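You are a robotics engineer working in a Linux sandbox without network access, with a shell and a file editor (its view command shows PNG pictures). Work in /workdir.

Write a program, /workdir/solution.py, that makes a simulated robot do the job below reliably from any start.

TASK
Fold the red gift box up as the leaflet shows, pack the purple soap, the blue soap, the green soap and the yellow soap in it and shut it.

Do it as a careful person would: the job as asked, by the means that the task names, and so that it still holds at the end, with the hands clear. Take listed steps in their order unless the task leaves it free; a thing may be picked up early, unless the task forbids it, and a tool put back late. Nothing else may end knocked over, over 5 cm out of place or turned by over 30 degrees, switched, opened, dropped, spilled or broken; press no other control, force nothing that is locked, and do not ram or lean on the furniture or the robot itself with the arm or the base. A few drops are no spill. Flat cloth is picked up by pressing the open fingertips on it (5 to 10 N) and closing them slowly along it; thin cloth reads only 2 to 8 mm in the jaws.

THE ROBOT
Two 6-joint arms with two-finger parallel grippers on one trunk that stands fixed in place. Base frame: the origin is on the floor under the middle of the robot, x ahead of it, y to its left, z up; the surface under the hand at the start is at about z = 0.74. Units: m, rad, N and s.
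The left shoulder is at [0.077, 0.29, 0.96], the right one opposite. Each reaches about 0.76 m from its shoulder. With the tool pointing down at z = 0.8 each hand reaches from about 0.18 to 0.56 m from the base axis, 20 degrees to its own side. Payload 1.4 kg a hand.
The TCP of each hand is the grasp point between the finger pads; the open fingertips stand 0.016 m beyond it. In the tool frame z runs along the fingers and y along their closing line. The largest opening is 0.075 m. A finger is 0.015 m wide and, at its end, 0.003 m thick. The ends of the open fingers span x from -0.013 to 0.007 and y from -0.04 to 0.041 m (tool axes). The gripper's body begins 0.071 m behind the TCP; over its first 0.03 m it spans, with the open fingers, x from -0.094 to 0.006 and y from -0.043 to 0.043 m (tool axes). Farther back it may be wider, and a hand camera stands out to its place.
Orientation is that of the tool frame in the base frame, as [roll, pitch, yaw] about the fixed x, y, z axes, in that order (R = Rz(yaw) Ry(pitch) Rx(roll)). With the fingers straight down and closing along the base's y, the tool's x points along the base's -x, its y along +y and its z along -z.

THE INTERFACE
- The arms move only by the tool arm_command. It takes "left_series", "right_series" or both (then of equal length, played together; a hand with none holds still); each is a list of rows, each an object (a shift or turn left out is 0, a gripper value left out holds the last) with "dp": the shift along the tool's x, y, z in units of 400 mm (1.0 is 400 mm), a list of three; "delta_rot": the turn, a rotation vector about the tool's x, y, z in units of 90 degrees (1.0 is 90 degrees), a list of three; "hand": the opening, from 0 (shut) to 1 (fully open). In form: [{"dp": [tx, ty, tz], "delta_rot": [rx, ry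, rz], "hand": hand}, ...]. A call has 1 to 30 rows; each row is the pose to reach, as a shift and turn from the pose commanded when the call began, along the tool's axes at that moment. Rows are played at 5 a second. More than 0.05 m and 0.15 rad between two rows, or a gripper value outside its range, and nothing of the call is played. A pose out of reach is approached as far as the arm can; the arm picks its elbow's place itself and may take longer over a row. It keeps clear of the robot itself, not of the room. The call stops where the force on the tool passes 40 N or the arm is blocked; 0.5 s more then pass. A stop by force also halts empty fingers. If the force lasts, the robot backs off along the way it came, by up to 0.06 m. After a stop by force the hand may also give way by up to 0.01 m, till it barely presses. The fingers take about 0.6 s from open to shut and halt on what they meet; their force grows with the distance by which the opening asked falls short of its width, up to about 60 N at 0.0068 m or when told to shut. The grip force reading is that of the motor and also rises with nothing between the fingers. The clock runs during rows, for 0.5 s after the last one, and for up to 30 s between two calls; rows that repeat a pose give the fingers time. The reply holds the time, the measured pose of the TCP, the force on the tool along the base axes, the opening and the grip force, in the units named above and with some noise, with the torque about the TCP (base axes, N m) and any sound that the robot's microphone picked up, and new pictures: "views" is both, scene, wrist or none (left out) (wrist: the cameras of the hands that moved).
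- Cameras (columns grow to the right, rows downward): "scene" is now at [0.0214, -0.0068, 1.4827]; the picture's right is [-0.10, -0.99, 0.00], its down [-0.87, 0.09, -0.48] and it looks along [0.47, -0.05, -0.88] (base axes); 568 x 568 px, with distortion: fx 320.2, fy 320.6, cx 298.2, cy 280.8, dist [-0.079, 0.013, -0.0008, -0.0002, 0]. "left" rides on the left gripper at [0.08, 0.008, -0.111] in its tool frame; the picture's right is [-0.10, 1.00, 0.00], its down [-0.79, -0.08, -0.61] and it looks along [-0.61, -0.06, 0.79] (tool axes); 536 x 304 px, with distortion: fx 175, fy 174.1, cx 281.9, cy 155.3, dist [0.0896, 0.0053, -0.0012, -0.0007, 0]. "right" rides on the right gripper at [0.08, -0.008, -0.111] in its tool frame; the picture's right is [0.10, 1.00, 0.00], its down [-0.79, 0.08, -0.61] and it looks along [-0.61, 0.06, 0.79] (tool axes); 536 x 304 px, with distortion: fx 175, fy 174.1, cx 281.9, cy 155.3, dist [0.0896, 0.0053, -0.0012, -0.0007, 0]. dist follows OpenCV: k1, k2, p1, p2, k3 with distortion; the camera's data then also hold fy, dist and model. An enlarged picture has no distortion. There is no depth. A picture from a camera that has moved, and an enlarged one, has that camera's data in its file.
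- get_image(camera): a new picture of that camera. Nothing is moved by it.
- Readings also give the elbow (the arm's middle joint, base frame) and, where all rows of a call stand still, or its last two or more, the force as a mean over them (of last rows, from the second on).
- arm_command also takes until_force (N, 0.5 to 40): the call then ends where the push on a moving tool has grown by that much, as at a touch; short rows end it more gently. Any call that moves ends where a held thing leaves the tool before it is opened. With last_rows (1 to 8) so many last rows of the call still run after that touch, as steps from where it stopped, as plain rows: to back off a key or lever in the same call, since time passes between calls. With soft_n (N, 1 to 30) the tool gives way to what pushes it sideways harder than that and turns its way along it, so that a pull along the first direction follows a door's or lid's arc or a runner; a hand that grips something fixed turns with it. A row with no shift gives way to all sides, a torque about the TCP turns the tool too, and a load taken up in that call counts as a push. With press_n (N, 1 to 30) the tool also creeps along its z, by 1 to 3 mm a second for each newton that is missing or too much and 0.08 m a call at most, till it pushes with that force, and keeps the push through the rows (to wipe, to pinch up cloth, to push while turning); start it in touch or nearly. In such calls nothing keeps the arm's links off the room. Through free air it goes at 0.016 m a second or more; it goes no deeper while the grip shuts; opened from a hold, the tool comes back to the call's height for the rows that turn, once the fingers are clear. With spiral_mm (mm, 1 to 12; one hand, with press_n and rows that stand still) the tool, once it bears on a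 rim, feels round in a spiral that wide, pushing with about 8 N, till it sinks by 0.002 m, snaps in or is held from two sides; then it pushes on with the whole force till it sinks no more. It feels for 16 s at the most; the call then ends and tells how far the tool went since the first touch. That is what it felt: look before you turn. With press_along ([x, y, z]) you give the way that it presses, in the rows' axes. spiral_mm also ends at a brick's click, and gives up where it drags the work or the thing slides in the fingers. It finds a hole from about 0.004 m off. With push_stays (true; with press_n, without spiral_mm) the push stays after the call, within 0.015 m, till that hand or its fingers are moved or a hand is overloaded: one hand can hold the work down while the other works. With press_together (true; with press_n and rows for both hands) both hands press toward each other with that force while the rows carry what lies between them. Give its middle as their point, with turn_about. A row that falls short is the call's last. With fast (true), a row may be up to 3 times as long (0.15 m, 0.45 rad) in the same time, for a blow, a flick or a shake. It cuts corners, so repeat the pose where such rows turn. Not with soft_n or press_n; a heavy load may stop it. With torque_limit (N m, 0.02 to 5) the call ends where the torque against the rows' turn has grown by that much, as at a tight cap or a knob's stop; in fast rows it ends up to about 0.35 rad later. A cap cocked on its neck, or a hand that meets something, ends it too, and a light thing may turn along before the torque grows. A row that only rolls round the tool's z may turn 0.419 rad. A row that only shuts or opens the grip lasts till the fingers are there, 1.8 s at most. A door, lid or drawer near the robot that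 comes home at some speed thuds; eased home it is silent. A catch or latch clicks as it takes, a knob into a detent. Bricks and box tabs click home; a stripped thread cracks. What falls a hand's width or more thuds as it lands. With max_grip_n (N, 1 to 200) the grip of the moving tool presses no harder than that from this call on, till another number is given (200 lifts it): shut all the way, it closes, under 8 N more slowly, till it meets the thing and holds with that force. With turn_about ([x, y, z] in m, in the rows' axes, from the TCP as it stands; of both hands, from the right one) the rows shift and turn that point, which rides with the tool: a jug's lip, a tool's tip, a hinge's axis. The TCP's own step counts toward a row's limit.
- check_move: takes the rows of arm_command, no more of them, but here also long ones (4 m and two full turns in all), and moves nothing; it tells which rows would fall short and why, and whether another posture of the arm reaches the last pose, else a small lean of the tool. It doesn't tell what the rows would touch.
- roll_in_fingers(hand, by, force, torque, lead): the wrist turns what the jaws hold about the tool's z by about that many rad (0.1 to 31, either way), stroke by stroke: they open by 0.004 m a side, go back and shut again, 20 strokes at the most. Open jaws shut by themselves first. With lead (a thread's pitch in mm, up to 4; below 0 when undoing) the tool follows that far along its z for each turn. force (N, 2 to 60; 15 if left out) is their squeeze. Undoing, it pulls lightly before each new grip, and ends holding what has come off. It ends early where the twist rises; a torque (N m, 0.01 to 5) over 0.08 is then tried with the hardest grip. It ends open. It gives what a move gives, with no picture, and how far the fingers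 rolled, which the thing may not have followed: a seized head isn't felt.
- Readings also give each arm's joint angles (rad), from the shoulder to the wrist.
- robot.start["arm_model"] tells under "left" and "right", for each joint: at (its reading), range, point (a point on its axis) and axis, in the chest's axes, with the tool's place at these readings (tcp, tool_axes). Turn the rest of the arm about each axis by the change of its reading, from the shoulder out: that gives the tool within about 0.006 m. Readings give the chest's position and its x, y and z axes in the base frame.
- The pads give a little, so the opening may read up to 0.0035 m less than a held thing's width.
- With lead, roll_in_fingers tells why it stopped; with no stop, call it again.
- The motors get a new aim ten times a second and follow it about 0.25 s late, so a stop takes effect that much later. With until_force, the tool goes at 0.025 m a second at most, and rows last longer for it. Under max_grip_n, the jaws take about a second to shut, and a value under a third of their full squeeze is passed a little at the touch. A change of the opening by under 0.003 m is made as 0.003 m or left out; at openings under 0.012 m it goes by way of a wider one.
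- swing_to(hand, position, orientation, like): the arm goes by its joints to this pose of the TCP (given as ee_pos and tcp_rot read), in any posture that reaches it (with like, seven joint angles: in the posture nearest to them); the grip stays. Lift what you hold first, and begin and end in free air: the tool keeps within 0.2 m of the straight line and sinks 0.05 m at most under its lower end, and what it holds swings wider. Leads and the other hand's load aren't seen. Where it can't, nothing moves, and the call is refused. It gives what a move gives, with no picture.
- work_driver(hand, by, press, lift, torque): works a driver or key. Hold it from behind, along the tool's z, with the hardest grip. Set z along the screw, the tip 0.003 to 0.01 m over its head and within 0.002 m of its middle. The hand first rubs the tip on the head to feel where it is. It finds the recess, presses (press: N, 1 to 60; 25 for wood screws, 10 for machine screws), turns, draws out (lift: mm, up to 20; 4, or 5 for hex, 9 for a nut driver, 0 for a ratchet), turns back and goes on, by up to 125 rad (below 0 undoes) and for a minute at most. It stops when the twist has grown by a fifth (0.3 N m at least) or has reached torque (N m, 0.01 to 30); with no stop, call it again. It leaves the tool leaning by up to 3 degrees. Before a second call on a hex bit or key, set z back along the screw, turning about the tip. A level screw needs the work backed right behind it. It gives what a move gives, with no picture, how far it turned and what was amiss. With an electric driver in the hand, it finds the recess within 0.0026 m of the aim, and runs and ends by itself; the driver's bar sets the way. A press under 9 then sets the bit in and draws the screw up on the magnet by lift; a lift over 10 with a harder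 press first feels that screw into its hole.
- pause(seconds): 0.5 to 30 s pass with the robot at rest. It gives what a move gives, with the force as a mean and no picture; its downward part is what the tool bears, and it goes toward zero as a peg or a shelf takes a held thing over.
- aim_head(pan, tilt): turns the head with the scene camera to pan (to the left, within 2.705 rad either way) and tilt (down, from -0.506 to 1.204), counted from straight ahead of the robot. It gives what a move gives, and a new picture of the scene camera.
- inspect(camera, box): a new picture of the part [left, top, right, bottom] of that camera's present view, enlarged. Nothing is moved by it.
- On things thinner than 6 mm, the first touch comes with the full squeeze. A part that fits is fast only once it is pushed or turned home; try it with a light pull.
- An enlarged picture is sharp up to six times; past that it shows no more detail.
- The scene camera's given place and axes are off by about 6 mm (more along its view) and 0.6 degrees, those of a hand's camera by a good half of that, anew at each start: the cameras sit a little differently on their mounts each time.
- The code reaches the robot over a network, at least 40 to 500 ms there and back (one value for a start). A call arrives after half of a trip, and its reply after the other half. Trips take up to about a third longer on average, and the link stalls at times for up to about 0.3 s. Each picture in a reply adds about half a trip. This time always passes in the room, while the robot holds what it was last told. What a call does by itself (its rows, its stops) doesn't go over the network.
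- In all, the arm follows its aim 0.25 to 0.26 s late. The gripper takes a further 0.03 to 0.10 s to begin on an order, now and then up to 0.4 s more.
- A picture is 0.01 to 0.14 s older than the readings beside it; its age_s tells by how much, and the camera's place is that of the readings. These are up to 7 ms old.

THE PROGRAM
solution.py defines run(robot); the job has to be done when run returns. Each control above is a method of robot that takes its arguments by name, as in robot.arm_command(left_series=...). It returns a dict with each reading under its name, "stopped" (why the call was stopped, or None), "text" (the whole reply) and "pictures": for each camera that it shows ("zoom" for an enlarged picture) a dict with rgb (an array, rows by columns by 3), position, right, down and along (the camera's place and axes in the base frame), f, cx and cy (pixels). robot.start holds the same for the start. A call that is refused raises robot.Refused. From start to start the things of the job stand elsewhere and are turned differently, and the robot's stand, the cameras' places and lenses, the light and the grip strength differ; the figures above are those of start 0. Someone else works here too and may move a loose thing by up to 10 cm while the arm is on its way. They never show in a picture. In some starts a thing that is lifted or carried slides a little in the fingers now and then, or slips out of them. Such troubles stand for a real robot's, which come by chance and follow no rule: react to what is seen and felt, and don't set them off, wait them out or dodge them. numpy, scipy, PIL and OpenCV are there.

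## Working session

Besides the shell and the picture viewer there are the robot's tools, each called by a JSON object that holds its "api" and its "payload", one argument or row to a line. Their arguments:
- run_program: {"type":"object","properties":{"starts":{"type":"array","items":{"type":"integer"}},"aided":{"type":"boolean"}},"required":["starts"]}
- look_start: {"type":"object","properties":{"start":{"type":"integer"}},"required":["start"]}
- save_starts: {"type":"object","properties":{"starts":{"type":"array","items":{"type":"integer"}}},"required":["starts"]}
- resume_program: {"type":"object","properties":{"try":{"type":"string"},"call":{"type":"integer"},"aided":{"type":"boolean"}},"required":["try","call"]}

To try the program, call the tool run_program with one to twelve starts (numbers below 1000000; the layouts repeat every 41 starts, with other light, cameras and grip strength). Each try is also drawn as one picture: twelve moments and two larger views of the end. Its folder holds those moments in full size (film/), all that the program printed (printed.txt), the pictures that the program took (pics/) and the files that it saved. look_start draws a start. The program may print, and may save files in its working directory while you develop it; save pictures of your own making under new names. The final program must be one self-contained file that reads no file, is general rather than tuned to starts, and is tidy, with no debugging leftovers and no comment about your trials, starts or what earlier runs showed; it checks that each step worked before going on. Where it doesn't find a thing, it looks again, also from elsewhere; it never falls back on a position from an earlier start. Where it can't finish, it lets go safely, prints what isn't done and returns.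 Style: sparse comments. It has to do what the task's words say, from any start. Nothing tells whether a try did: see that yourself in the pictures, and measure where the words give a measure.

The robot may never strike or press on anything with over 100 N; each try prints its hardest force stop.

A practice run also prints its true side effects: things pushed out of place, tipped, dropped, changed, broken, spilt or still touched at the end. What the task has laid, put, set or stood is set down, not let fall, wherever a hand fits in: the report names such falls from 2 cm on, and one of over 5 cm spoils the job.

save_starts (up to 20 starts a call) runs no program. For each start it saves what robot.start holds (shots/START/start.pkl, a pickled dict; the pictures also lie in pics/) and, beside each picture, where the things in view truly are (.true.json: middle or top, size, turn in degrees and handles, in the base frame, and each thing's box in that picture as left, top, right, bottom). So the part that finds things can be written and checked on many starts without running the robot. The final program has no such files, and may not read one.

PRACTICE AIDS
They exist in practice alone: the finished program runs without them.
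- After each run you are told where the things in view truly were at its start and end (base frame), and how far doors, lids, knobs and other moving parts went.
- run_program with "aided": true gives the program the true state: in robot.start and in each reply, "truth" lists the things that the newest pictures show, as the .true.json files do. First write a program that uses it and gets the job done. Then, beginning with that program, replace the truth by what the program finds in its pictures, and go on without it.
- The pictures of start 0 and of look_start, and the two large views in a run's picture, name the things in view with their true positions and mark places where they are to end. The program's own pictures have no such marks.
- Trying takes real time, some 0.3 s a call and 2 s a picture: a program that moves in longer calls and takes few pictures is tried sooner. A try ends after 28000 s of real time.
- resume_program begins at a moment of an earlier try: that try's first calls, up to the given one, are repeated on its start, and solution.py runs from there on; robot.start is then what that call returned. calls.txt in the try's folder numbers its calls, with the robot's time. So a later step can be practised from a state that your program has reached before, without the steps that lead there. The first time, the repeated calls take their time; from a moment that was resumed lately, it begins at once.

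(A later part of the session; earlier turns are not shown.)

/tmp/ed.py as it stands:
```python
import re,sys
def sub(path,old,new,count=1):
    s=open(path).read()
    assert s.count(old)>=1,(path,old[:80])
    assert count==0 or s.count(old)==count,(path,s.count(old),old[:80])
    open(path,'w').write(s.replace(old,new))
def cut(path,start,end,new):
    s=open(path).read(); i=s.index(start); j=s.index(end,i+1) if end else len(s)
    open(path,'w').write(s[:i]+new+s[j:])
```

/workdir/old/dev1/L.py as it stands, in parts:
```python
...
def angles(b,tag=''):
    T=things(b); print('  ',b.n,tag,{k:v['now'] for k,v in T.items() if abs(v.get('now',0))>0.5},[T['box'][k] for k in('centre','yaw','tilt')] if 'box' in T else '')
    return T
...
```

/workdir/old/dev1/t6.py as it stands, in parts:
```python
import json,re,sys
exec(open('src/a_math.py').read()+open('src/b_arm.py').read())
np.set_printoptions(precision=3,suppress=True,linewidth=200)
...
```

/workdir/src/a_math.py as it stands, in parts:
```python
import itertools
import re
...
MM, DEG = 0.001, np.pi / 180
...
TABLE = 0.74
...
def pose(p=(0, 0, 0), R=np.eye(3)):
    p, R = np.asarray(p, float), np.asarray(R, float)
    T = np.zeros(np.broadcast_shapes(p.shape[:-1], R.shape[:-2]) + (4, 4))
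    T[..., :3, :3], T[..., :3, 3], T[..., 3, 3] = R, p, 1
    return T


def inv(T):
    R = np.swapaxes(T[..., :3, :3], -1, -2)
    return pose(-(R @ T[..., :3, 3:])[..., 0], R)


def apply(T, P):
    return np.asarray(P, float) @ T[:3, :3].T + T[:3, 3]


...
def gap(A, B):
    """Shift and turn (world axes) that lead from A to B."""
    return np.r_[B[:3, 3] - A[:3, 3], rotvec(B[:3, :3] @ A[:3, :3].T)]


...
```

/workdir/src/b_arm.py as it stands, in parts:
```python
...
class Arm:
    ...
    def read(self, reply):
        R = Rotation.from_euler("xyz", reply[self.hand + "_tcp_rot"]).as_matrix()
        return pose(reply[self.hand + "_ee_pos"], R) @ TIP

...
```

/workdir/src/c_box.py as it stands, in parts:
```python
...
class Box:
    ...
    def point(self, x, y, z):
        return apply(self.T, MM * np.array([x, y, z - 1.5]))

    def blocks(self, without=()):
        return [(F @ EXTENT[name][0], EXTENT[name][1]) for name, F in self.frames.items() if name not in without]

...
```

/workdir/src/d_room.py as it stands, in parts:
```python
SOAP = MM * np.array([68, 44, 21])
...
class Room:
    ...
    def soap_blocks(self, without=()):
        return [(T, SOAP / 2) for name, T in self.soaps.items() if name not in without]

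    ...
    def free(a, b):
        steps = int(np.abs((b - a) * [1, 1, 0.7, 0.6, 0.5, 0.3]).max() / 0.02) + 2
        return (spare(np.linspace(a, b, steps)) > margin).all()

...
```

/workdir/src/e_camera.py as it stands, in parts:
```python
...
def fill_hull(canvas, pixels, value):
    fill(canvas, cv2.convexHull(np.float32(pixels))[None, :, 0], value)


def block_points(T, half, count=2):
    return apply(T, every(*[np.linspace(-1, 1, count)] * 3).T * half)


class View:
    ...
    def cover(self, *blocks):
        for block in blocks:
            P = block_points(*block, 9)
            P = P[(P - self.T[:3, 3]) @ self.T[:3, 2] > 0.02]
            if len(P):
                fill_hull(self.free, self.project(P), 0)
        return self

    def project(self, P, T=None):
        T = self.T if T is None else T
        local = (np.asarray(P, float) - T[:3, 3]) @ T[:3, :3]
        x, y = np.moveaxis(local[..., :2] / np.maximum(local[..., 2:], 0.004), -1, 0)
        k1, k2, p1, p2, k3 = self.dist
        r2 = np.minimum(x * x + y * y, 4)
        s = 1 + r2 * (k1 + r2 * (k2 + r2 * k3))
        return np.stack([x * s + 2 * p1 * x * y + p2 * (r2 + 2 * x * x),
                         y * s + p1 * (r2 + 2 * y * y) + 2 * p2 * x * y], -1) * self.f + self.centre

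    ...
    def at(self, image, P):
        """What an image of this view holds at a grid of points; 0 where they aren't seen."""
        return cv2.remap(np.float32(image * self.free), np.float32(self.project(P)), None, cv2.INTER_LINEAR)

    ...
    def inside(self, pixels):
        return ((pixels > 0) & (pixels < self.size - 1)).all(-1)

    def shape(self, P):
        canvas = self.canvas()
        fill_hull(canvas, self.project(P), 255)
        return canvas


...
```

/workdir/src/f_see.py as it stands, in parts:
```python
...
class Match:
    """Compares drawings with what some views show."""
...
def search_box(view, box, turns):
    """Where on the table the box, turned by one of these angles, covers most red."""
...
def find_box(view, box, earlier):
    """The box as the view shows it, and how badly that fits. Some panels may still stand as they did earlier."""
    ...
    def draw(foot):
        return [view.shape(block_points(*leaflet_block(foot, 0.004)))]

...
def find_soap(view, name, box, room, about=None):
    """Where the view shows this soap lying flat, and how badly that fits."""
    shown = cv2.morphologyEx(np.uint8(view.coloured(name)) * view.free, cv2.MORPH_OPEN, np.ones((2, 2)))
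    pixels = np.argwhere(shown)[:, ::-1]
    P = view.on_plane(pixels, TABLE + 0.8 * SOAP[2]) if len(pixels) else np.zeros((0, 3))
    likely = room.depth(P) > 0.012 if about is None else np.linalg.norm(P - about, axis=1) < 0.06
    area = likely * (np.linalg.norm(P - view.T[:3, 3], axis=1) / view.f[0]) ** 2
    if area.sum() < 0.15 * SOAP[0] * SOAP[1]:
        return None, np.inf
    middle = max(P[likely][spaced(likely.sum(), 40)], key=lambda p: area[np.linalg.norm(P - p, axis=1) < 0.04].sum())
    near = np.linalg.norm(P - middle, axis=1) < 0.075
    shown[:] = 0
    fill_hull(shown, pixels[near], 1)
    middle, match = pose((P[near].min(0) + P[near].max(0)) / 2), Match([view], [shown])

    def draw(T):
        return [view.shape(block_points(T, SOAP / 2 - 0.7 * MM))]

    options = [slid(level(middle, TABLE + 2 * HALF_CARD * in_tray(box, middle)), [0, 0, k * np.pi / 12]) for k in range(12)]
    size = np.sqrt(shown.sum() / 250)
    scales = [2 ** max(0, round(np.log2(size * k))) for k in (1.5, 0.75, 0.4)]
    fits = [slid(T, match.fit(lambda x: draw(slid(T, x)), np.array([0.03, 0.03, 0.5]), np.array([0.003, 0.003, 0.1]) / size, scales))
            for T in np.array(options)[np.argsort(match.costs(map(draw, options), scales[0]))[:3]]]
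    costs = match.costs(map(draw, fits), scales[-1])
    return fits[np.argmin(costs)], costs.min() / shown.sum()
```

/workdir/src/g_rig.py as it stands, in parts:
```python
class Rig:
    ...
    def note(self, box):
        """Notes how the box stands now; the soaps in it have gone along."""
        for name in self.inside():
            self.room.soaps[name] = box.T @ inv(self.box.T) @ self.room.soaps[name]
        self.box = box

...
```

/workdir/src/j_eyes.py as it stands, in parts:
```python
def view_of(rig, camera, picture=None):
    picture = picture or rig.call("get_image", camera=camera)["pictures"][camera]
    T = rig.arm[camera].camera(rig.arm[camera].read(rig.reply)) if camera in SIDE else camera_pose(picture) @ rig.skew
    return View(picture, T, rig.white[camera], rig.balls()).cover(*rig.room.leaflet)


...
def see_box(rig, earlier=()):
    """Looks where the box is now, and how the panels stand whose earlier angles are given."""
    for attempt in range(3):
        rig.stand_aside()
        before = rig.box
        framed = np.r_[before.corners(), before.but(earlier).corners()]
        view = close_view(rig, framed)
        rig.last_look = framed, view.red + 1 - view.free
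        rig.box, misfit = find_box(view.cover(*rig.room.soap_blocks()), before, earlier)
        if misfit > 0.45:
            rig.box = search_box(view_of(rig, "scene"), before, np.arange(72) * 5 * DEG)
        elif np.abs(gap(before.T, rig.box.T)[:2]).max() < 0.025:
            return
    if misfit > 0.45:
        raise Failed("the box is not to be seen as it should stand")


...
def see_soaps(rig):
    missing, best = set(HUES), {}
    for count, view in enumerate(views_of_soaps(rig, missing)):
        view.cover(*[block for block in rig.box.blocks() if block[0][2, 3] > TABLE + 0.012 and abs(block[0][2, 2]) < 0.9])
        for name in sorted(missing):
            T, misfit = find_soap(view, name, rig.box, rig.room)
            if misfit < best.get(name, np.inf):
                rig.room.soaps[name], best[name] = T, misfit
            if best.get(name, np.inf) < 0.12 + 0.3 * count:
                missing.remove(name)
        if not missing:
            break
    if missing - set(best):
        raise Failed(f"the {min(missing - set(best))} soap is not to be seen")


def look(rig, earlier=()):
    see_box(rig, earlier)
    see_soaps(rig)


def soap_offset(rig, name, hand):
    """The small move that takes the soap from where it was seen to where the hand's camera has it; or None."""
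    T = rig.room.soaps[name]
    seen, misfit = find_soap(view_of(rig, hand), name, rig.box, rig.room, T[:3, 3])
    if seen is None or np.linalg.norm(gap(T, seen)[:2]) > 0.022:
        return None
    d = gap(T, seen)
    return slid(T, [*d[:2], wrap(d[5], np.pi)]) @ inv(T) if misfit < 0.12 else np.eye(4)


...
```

```bash
cd /workdir; grep -n "^def \|^class \|^[A-Z_]* = " src/h_strokes.py; sed -n '/^def raise_lid/,$p' src/h_strokes.py
```

```text
5:class Path:
51:def spaced(n, most):
55:def key_steps(poses, loads):
65:class Job:
74:def leaning(rng, count, most):
81:def lean_of(R):
85:def astride(out, lean, tilt, flip):
94:def finger_edges():
101:ONE_FINGER = finger_edges()
102:SHUT_FINGERS = np.r_[ONE_FINGER, ONE_FINGER * [1, -1, 1]]
105:def against(box, name, T, points):
116:def resting(points, R):
121:def pin(work, low, high, press, rng, across=EX):
147:TILTS = (-40, -30, -20, -10, 0, 10, 20, 30, 40)
150:def seat(path, T, opening, box, out, at, squeeze, feels):
162:def prise(path, box, names, edge_on_panel, out, tilt, flip):
195:def lever(box, names, length, angles, moment, leans, alongs, rng, finish):
242:def rising(start, goal):
248:LEANS = (15, 0), (8, 0), (8, -10)
251:def fold_side(box, name, rng):
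260:def fold_wing(box, name, rng):
269:def fold_flap(box, name, rng):
277:def raise_front(box, name, rng):
287:def roll_front(box, name, rng):
327:def fold_ear(box, name, rng):
357:def raise_lid(box, name, rng):
392:def wedge(box, lean, tilt, along, flip):
400:def raise_back(box, name, rng):
433:def shut_lid(box, name, rng):
508:STAGES = [(fold_side, ("side+", "side-")), (fold_ear, ("front ear+", "front ear-")), (raise_front, ("front",)),
def raise_lid(box, name, rng):
    """The outer pad lifts the lid by its flap and swings it up."""
    flip, first, tilt, along = every((1, -1), (32, 24), TILTS, (-30, 0, 30))
    path = Path((first - 32) / 4 - np.abs(tilt) / 14 - np.abs(along) / 30, -along * MM)
    back, lid = box.angles["back"], box.angles["lid"]
    start, steps = back + lid, []
    for gain in [g for g in (0, 4, 10, 18, 27, 36, 46, 57, 68, 79, 90, 100, 108) if g == 0 or start + g <= 112]:
        X = box.but({"back": back + 0.1 * gain, "lid": lid + 0.9 * gain})
        F, angle = X.frames["lid"], start + gain
        R, across, down, rise = astride(EY, first + np.interp(angle, [60, 110], [0, -6]), tilt, flip)
        edge = apply(F, MM * np.c_[164.5 + 0 * along, along, -1.5 + 0 * along])
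        depth = max(np.interp(angle, [30, 68], [0, 0.025]), min(0.02, 0.2 * np.sin(start * DEG)))
        on_edge = (across @ F[:3, 0] > 0)[:, None]
        tip = edge + depth * np.where(on_edge, down, -F[:3, 0])
        force = 1.2 * min(1, gain / 14) * F[:3, 2] - np.interp(angle, [30, 60], [5, 0]) * F[:3, 0]
        steps.append((pose(tip - across * 0.036 + rise, R), 0.072, X, force, np.where(on_edge, edge, tip)))
        if gain == 0:
            slide = down
    T, opening, X, force, at = steps[0]
    for up in (0.06, 0.03, 0.012, 0.008, 0.005):
        path.add(shifted(T, 0.008 * EY - up * slide), opening, X, steer=EVERY_WAY if up == 0.005 else None)
    feel = 4 * UP * (start < 5)
    path.add(shifted(T, 0.007 * EY), opening, X, -feel, at, "table" if feel.any() else None, 2)
    for share in (0.5, 1):
        path.add(T, opening, X, share * force - feel * (1 - share), at)
    for step in steps[1:]:
        path.add(*step)
    for T, opening, X, _, _ in [s for s in steps[::-1] if s[2].angles["back"] + s[2].angles["lid"] > 42]:
        path.add(T, opening, X)
    path.add(shifted(T, 0.025 * EY + 0.02 * UP), opening, X)
    path.add(shifted(T, 0.035 * EY + 0.06 * UP), opening, X, times=2)
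    work = path.finish(["lid", "flap"], 250, rng)
    return Job(work, pin(work, (-50, -55), (50, 40), 14, rng, -EX), ["lid", "flap"], {"lid": 43, "back": 3})


def wedge(box, lean, tilt, along, flip):
    """Shut fingers whose tips have got under the back wall's top edge, and where they touch it."""
    R, across, _, rise = astride(EY, lean, tilt, flip)
    edge = apply(box.frames["back"], MM * np.c_[48 + 0 * along, along, -1.5 + 0 * along])
    depth = min(0.008, edge[0, 2] - TABLE - 0.0055)
    return pose(edge - depth * (EY + UP) + across * 0.003 + rise, R), edge


def raise_back(box, name, rng):
    """Shut fingers wedge under the raised lid and push the back wall up by its top edge."""
    flip, lean, tilt, along = every((1, -1), (56, 50), TILTS, (-40, -20, 0, 20, 40))
    path = Path((lean - 56) / 3 - np.abs(tilt) / 14 - np.abs(along) / 30, -along * MM)
    start, steps = box.angles["back"], []
    for gain in [g for g in (0, 3, 6, 10, 15, 22, 30, 39, 48, 56, 62) if g == 0 or start + g <= 66]:
        back = start + gain
        X = box.but({"back": back, "lid": max(74 - back, box.angles["lid"])})
        T, at = wedge(X, lean, tilt, along, flip)
        push = np.interp(gain, [0, 10], [0.3, 1]) * np.interp(back, [25, 40, 60], [8, 5, 4])
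        slope = np.interp(back, [5, 10, 16, 35, 60], [-15, 12, 38, 36, 15]) * DEG
        steps.append((T, 0, X, push * (UP * np.sin(slope) - EY * np.cos(slope)), at))
    T, _, X, _, _ = steps[0]
    clear = np.interp(start + box.angles["lid"], [25, 35, 43, 60], [0.2, 0.14, 0.1, 0.06])
    if start < 25:
        T = resting(T[:, :3, 3] * LEVEL + TABLE * UP, T[:, :3, :3])
    path.add(shifted(T, clear * EY + 0.02 * UP), 0, box, times=2)
    path.add(shifted(T, 0.045 * EY + 0.01 * UP), 0, X)
    path.add(shifted(T, 0.025 * EY + 0.004 * UP), 0, X, steer=EVERY_WAY)
    if start < 25:
        path.add(shifted(T, 0.02 * EY), 0, X, -4 * UP, mark="table", times=2)
    path.add(shifted(T, 0.018 * EY), 0, X)
    path.add(shifted(T, 0.008 * EY), 0, X)
    for step in steps:
        path.add(*step, "deepest" if step is steps[-1] else None, steer=EVERY_WAY if step is steps[-1] else None)
    for T, _, X, _, _ in [s for s in steps[::-1] if s[2].angles["back"] > 25] or steps:
        path.add(T, 0, X)
    for out, up in ((0.02, 0), (0.045, 0.01), (0.07, 0.03), (0.07, 0.03)):
        path.add(shifted(T, out * EY + up * UP), 0, X)
    work = path.finish(["lid", "back"], 250, rng)
    return Job(work, pin(work, (-55, -25), (55, 35), 17, rng, -EX), ["back", "lid"], {"back": 29})


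def shut_lid(box, name, rng):
    """One hand stands the back wall up and bears down on the lid with a finger on each.
    The other backs the front wall and then guides the flap in behind it."""
    names = ["back", "lid", "flap"]
    flip, first, tilt, along = every((1, -1), (56, 48), TILTS, (-20, 0, 20))
    work = Path((first - 56) / 4 - np.abs(tilt) / 14 - np.abs(along) / 15)
    back, lid = min(box.angles["back"], 60), min(box.angles["lid"], 50)
    side = MM * np.c_[0 * along, along, 0 * along]

    def fork(back, lid, at, lean, opening, push, slope, mark=None, away=0):
        """The upper fingertip so far up the lid, pushing forward at this slope."""
        X = box.but({"back": back, "lid": lid})
        R, across, down, rise = astride(EY, lean, tilt, flip)
        upper = apply(X.frames["lid"], side + [at * MM, 0, -0.002])
        T = pose(upper + across * (opening / 2 + 3) * MM + rise + away, R)
        work.add(T, opening * MM, X, push * (UP * np.sin(slope * DEG) - EY * np.cos(slope * DEG)), upper, mark)

    def wrapped(lid, moment, forward, **more):
        below, tips = 0.024, 0.075
        at = np.sqrt(tips ** 2 - (below * np.cos((90 - lid) * DEG)) ** 2) - below * np.sin((90 - lid) * DEG) - 0.003
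        lean = np.arcsin((below + 0.003 + at * np.sin((90 - lid) * DEG)) / tips) / DEG
        down = (moment / at - forward * np.cos(lid * DEG)) / np.sin(lid * DEG)
        fork(90, lid, at / MM, lean, 72, np.hypot(down, forward), -np.arctan2(down, forward) / DEG, **more)

    for away in (0.075 * EY + 0.02 * UP, 0.04 * EY + 0.01 * UP, 0.012 * EY):
        fork(back, lid, 3, first, 0, 0, 0, away=away)
    work.steered[3] = EVERY_WAY
    for share, at in ((0, 3), (0.2, 3), (0.4, 3), (0.6, 3), (0.78, 4), (0.92, 7)):
        now = back + (90 - back) * share
        fork(now, lid + (48 - lid) * share, at, first + (48 - first) * share, 0, 1 + 3.2 * share ** 0.5, 35 - 0.68 * now)
    for lid, at, opening in ((49, 14, 8), (50, 22, 20), (52, 30, 32), (54, 38, 44), (56, 46, 56), (58, 53, 66)):
        fork(90, lid, at, 48, opening, np.interp(at, [14, 40], [4, 3]), -28)
        work.openings[-1] = max(0, opening - 10) * MM
    wrapped(61, 0.16, 2.2)
    wrapped(66, 0.18, 2, mark="ajar")
    backing = len(work.poses)
    for forward in (1, 1, 1, 1, 1, 1, 1.2, 1.4):
        wrapped(67, 0.18, forward)
    for lid, moment in ((72, 0.22), (78, 0.28), (84, 0.32), (88, 0.35)):
        wrapped(lid, moment, 1.5)
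    for moment in (0.35, 0.35, 0.45, 0.55, 0.55):
        wrapped(90, moment, 1)
    for away in (0, 0.01 * EY + 0.01 * UP, 0.02 * EY + 0.05 * UP):
        wrapped(90, 0, 0, away=away)

    horn = leaning(rng, 6000, 48)
    P = SHUT_FINGERS @ np.swapaxes(horn, 1, 2)
    P -= P[..., 2].min(1)[:, None, None] * UP
    lead = [np.where(np.abs(P[..., 2] - z) < 0.004, P[..., 1], -1).max(1) for z in (0.003, 0.02, 0.038)]
    upright = np.all([(-0.2 < slope) & (slope < 0.02) for slope in np.diff(lead, axis=0) / 0.0175], 0)
    horn, lead = horn[upright], lead[0][upright]
    stop = turn([25 * DEG, 0, 0]) @ horn
    helper = Path(-np.abs(np.arcsin(horn[:, 0, 2])) * 4)

    def guide(R, y, z, push=0):
        P = SHUT_FINGERS[SHUT_FINGERS[:, 2] == 0] @ np.swapaxes(R, 1, 2)
        tip = box.point(0, y, z) - np.c_[np.zeros(len(R)), P[..., 1].max(1), P[..., 2].min(1)]
        helper.add(pose(tip, R), 0, work.boxes[len(helper.poses)], push * EY)

    for y, z in ((-115, 50), (-100, 34), (-90, 32)):
        guide(stop, y, z)
    while len(helper.poses) < backing:
        guide(stop, -88.5, 32, -0.8 * work.loads[len(helper.poses)][0, 1])
    guide(stop, -105, 36)
    guide(stop, -120, 54)
    for y, push in ((-122, 0), (-108, 0), (-95, 0), (-84, 1)) + ((-74, 1.5),) * 6:
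        guide(horn, y, 53, push)
    for y, z in ((-88, 55), (-108, 60)):
        guide(horn, y, z)
    while len(helper.poses) < len(work.poses):
        guide(horn, -120, 70)
    return Job(work.finish(names, 250, rng), helper.finish(["flap", "lid"], 350, rng), names,
               {"back": 87.5, "lid": 94, "flap": 86})


STAGES = [(fold_side, ("side+", "side-")), (fold_ear, ("front ear+", "front ear-")), (raise_front, ("front",)),
          (roll_front, ("inner",)), (fold_ear, ("back ear+", "back ear-")), (fold_wing, ("wing+", "wing-")),
          (fold_flap, ("flap",)), (raise_lid, ("lid",)), (raise_back, ("back",)), (shut_lid, ("shut",))]
```

```bash
cd /workdir; export OMP_NUM_THREADS=1 OPENBLAS_NUM_THREADS=1; head -12 src/a_math.py; cat dev/obs.py; cat > /tmp/e.py <<'E'
exec(open('/workdir/dev/ed.py').read())
p='src/e_camera.py'
sub(p,'''    def project(self, P, T=None):''','''    def toward(self, point, box):
        """This view with the panels covered that stand before the point."""
        view = copy.copy(self)
        view.free = self.free.copy()
        return view.cover(*[(T, half) for T, half in box.blocks() if np.prod(apply(inv(T), [self.T[:3, 3], point])[:, 2]) < 0])

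    def project(self, P, T=None):''')
p='src/f_see.py'
cut(p,'''    near = np.linalg.norm(P - middle, axis=1) < 0.075''','''    def draw(T):
        return [view.shape(block_points(T, SOAP / 2 - 0.7 * MM))]''','''    # A cut edge of the card may look yellow, but it is thin.
    thick = np.ones((2 + int(0.004 * view.f[0] / np.linalg.norm(middle - view.T[:3, 3])),) * 2)
    near = (np.linalg.norm(P - middle, axis=1) < 0.075) & (cv2.morphologyEx(shown, cv2.MORPH_OPEN, thick)[shown > 0] > 0)
    if near.sum() < 20:
        return None, np.inf
    shown[:] = 0
    fill_hull(shown, pixels[near], 1)
    middle = pose((P[near].min(0) + P[near].max(0)) / 2)
    match = Match([view.toward(middle[:3, 3], box)], [shown])

''')
p='src/j_eyes.py'
sub(p,'''        view.cover(*[block for block in rig.box.blocks() if block[0][2, 3] > TABLE + 0.012 and abs(block[0][2, 2]) < 0.9])
''','')
sub(p,'''    see_box(rig, earlier)
    see_soaps(rig)
''','''    see_box(rig, earlier)
    if not rig.inside() or rig.box.angles["back"] + rig.box.angles["lid"] < 85:
        see_soaps(rig)
''')
cut(p,'''    T = rig.room.soaps[name]
    seen, misfit''','''    d = gap(T, seen)
    return slid''','''    T, view = rig.room.soaps[name], view_of(rig, hand)
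    if view.at(view.toward(T[:3, 3], rig.box).free, block_points(T, SOAP / 2, 4)[None]).mean() < 0.4:
        return np.eye(4)
    seen, misfit = find_soap(view, name, rig.box, rig.room, T[:3, 3])
    if seen is None or np.linalg.norm(gap(T, seen)[:2]) > 0.022:
        return None
''')
sub(p,'''        rig.box, misfit = find_box(view.cover(*rig.room.soap_blocks()), before, earlier)
        if misfit > 0.45:
            rig.box = search_box(view_of(rig, "scene"), before, np.arange(72) * 5 * DEG)
        elif np.abs''','''        box, misfit = find_box(view.cover(*rig.room.soap_blocks()), before, earlier)
        rig.note(box if misfit <= 0.45 else search_box(view_of(rig, "scene"), before, np.arange(72) * 5 * DEG))
        if misfit <= 0.45 and np.abs''')
sub('src/a_math.py','import itertools','import copy\nimport itertools')
E
python /tmp/e.py
```

```text
import itertools
import re
from functools import cached_property

import cv2
import numpy as np
from scipy.optimize import approx_fprime, least_squares
from scipy.spatial import cKDTree
from scipy.spatial.transform import Rotation

MM, DEG = 0.001, np.pi / 180
EX, EY, UP = np.eye(3)
exec(open('/workdir/dev/lay.py').read().split("if __name__")[0])
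NAMES={'right side':'side+','left side':'side-','right front ear':'front ear+','left front ear':'front ear-','right back ear':'back ear+','left back ear':'back ear-','front wall':'front','wall top':'rim','inner wall':'inner','back wall':'back','lid':'lid','right lid wing':'wing+','left lid wing':'wing-','lid flap':'flap'}
short=lambda n:n.replace('front ear','fe').replace('back ear','be')
def obs(run):
    O=pickle.load(open(glob.glob(f'/workdir/runs/{run}/obs.pkl')[0],'rb'))
    for o in O:
        o['pic']['rgb']=cv2.imdecode(np.frombuffer(o['pic']['png'],np.uint8),1)[:,:,::-1].copy()
        T={t['name'][13:] or 'box':t for t in o['truth'] or [] if t['name'].startswith('red')}; o['A']={NAMES[k]:v['now'] for k,v in T.items() if k in NAMES}
        o['T']=lying(*T['box']['centre'][:2],T['box']['yaw']*DEG) if 'box' in T else None
    return O
def sheet(ims,cols,w,path='/workdir/pics/m.png'):
    ims=[cv2.resize(np.uint8(im),(w,int(im.shape[0]*w/im.shape[1])),interpolation=cv2.INTER_AREA) for im in ims]; h=max(i.shape[0] for i in ims); ims=[np.pad(i,((0,h-i.shape[0]),(0,0),(0,0))) for i in ims]
    ims+=[0*ims[0]]*(-len(ims)%cols); cv2.imwrite(path,np.vstack([np.hstack(ims[i:i+cols]) for i in range(0,len(ims),cols)])[:,:,::-1])
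```

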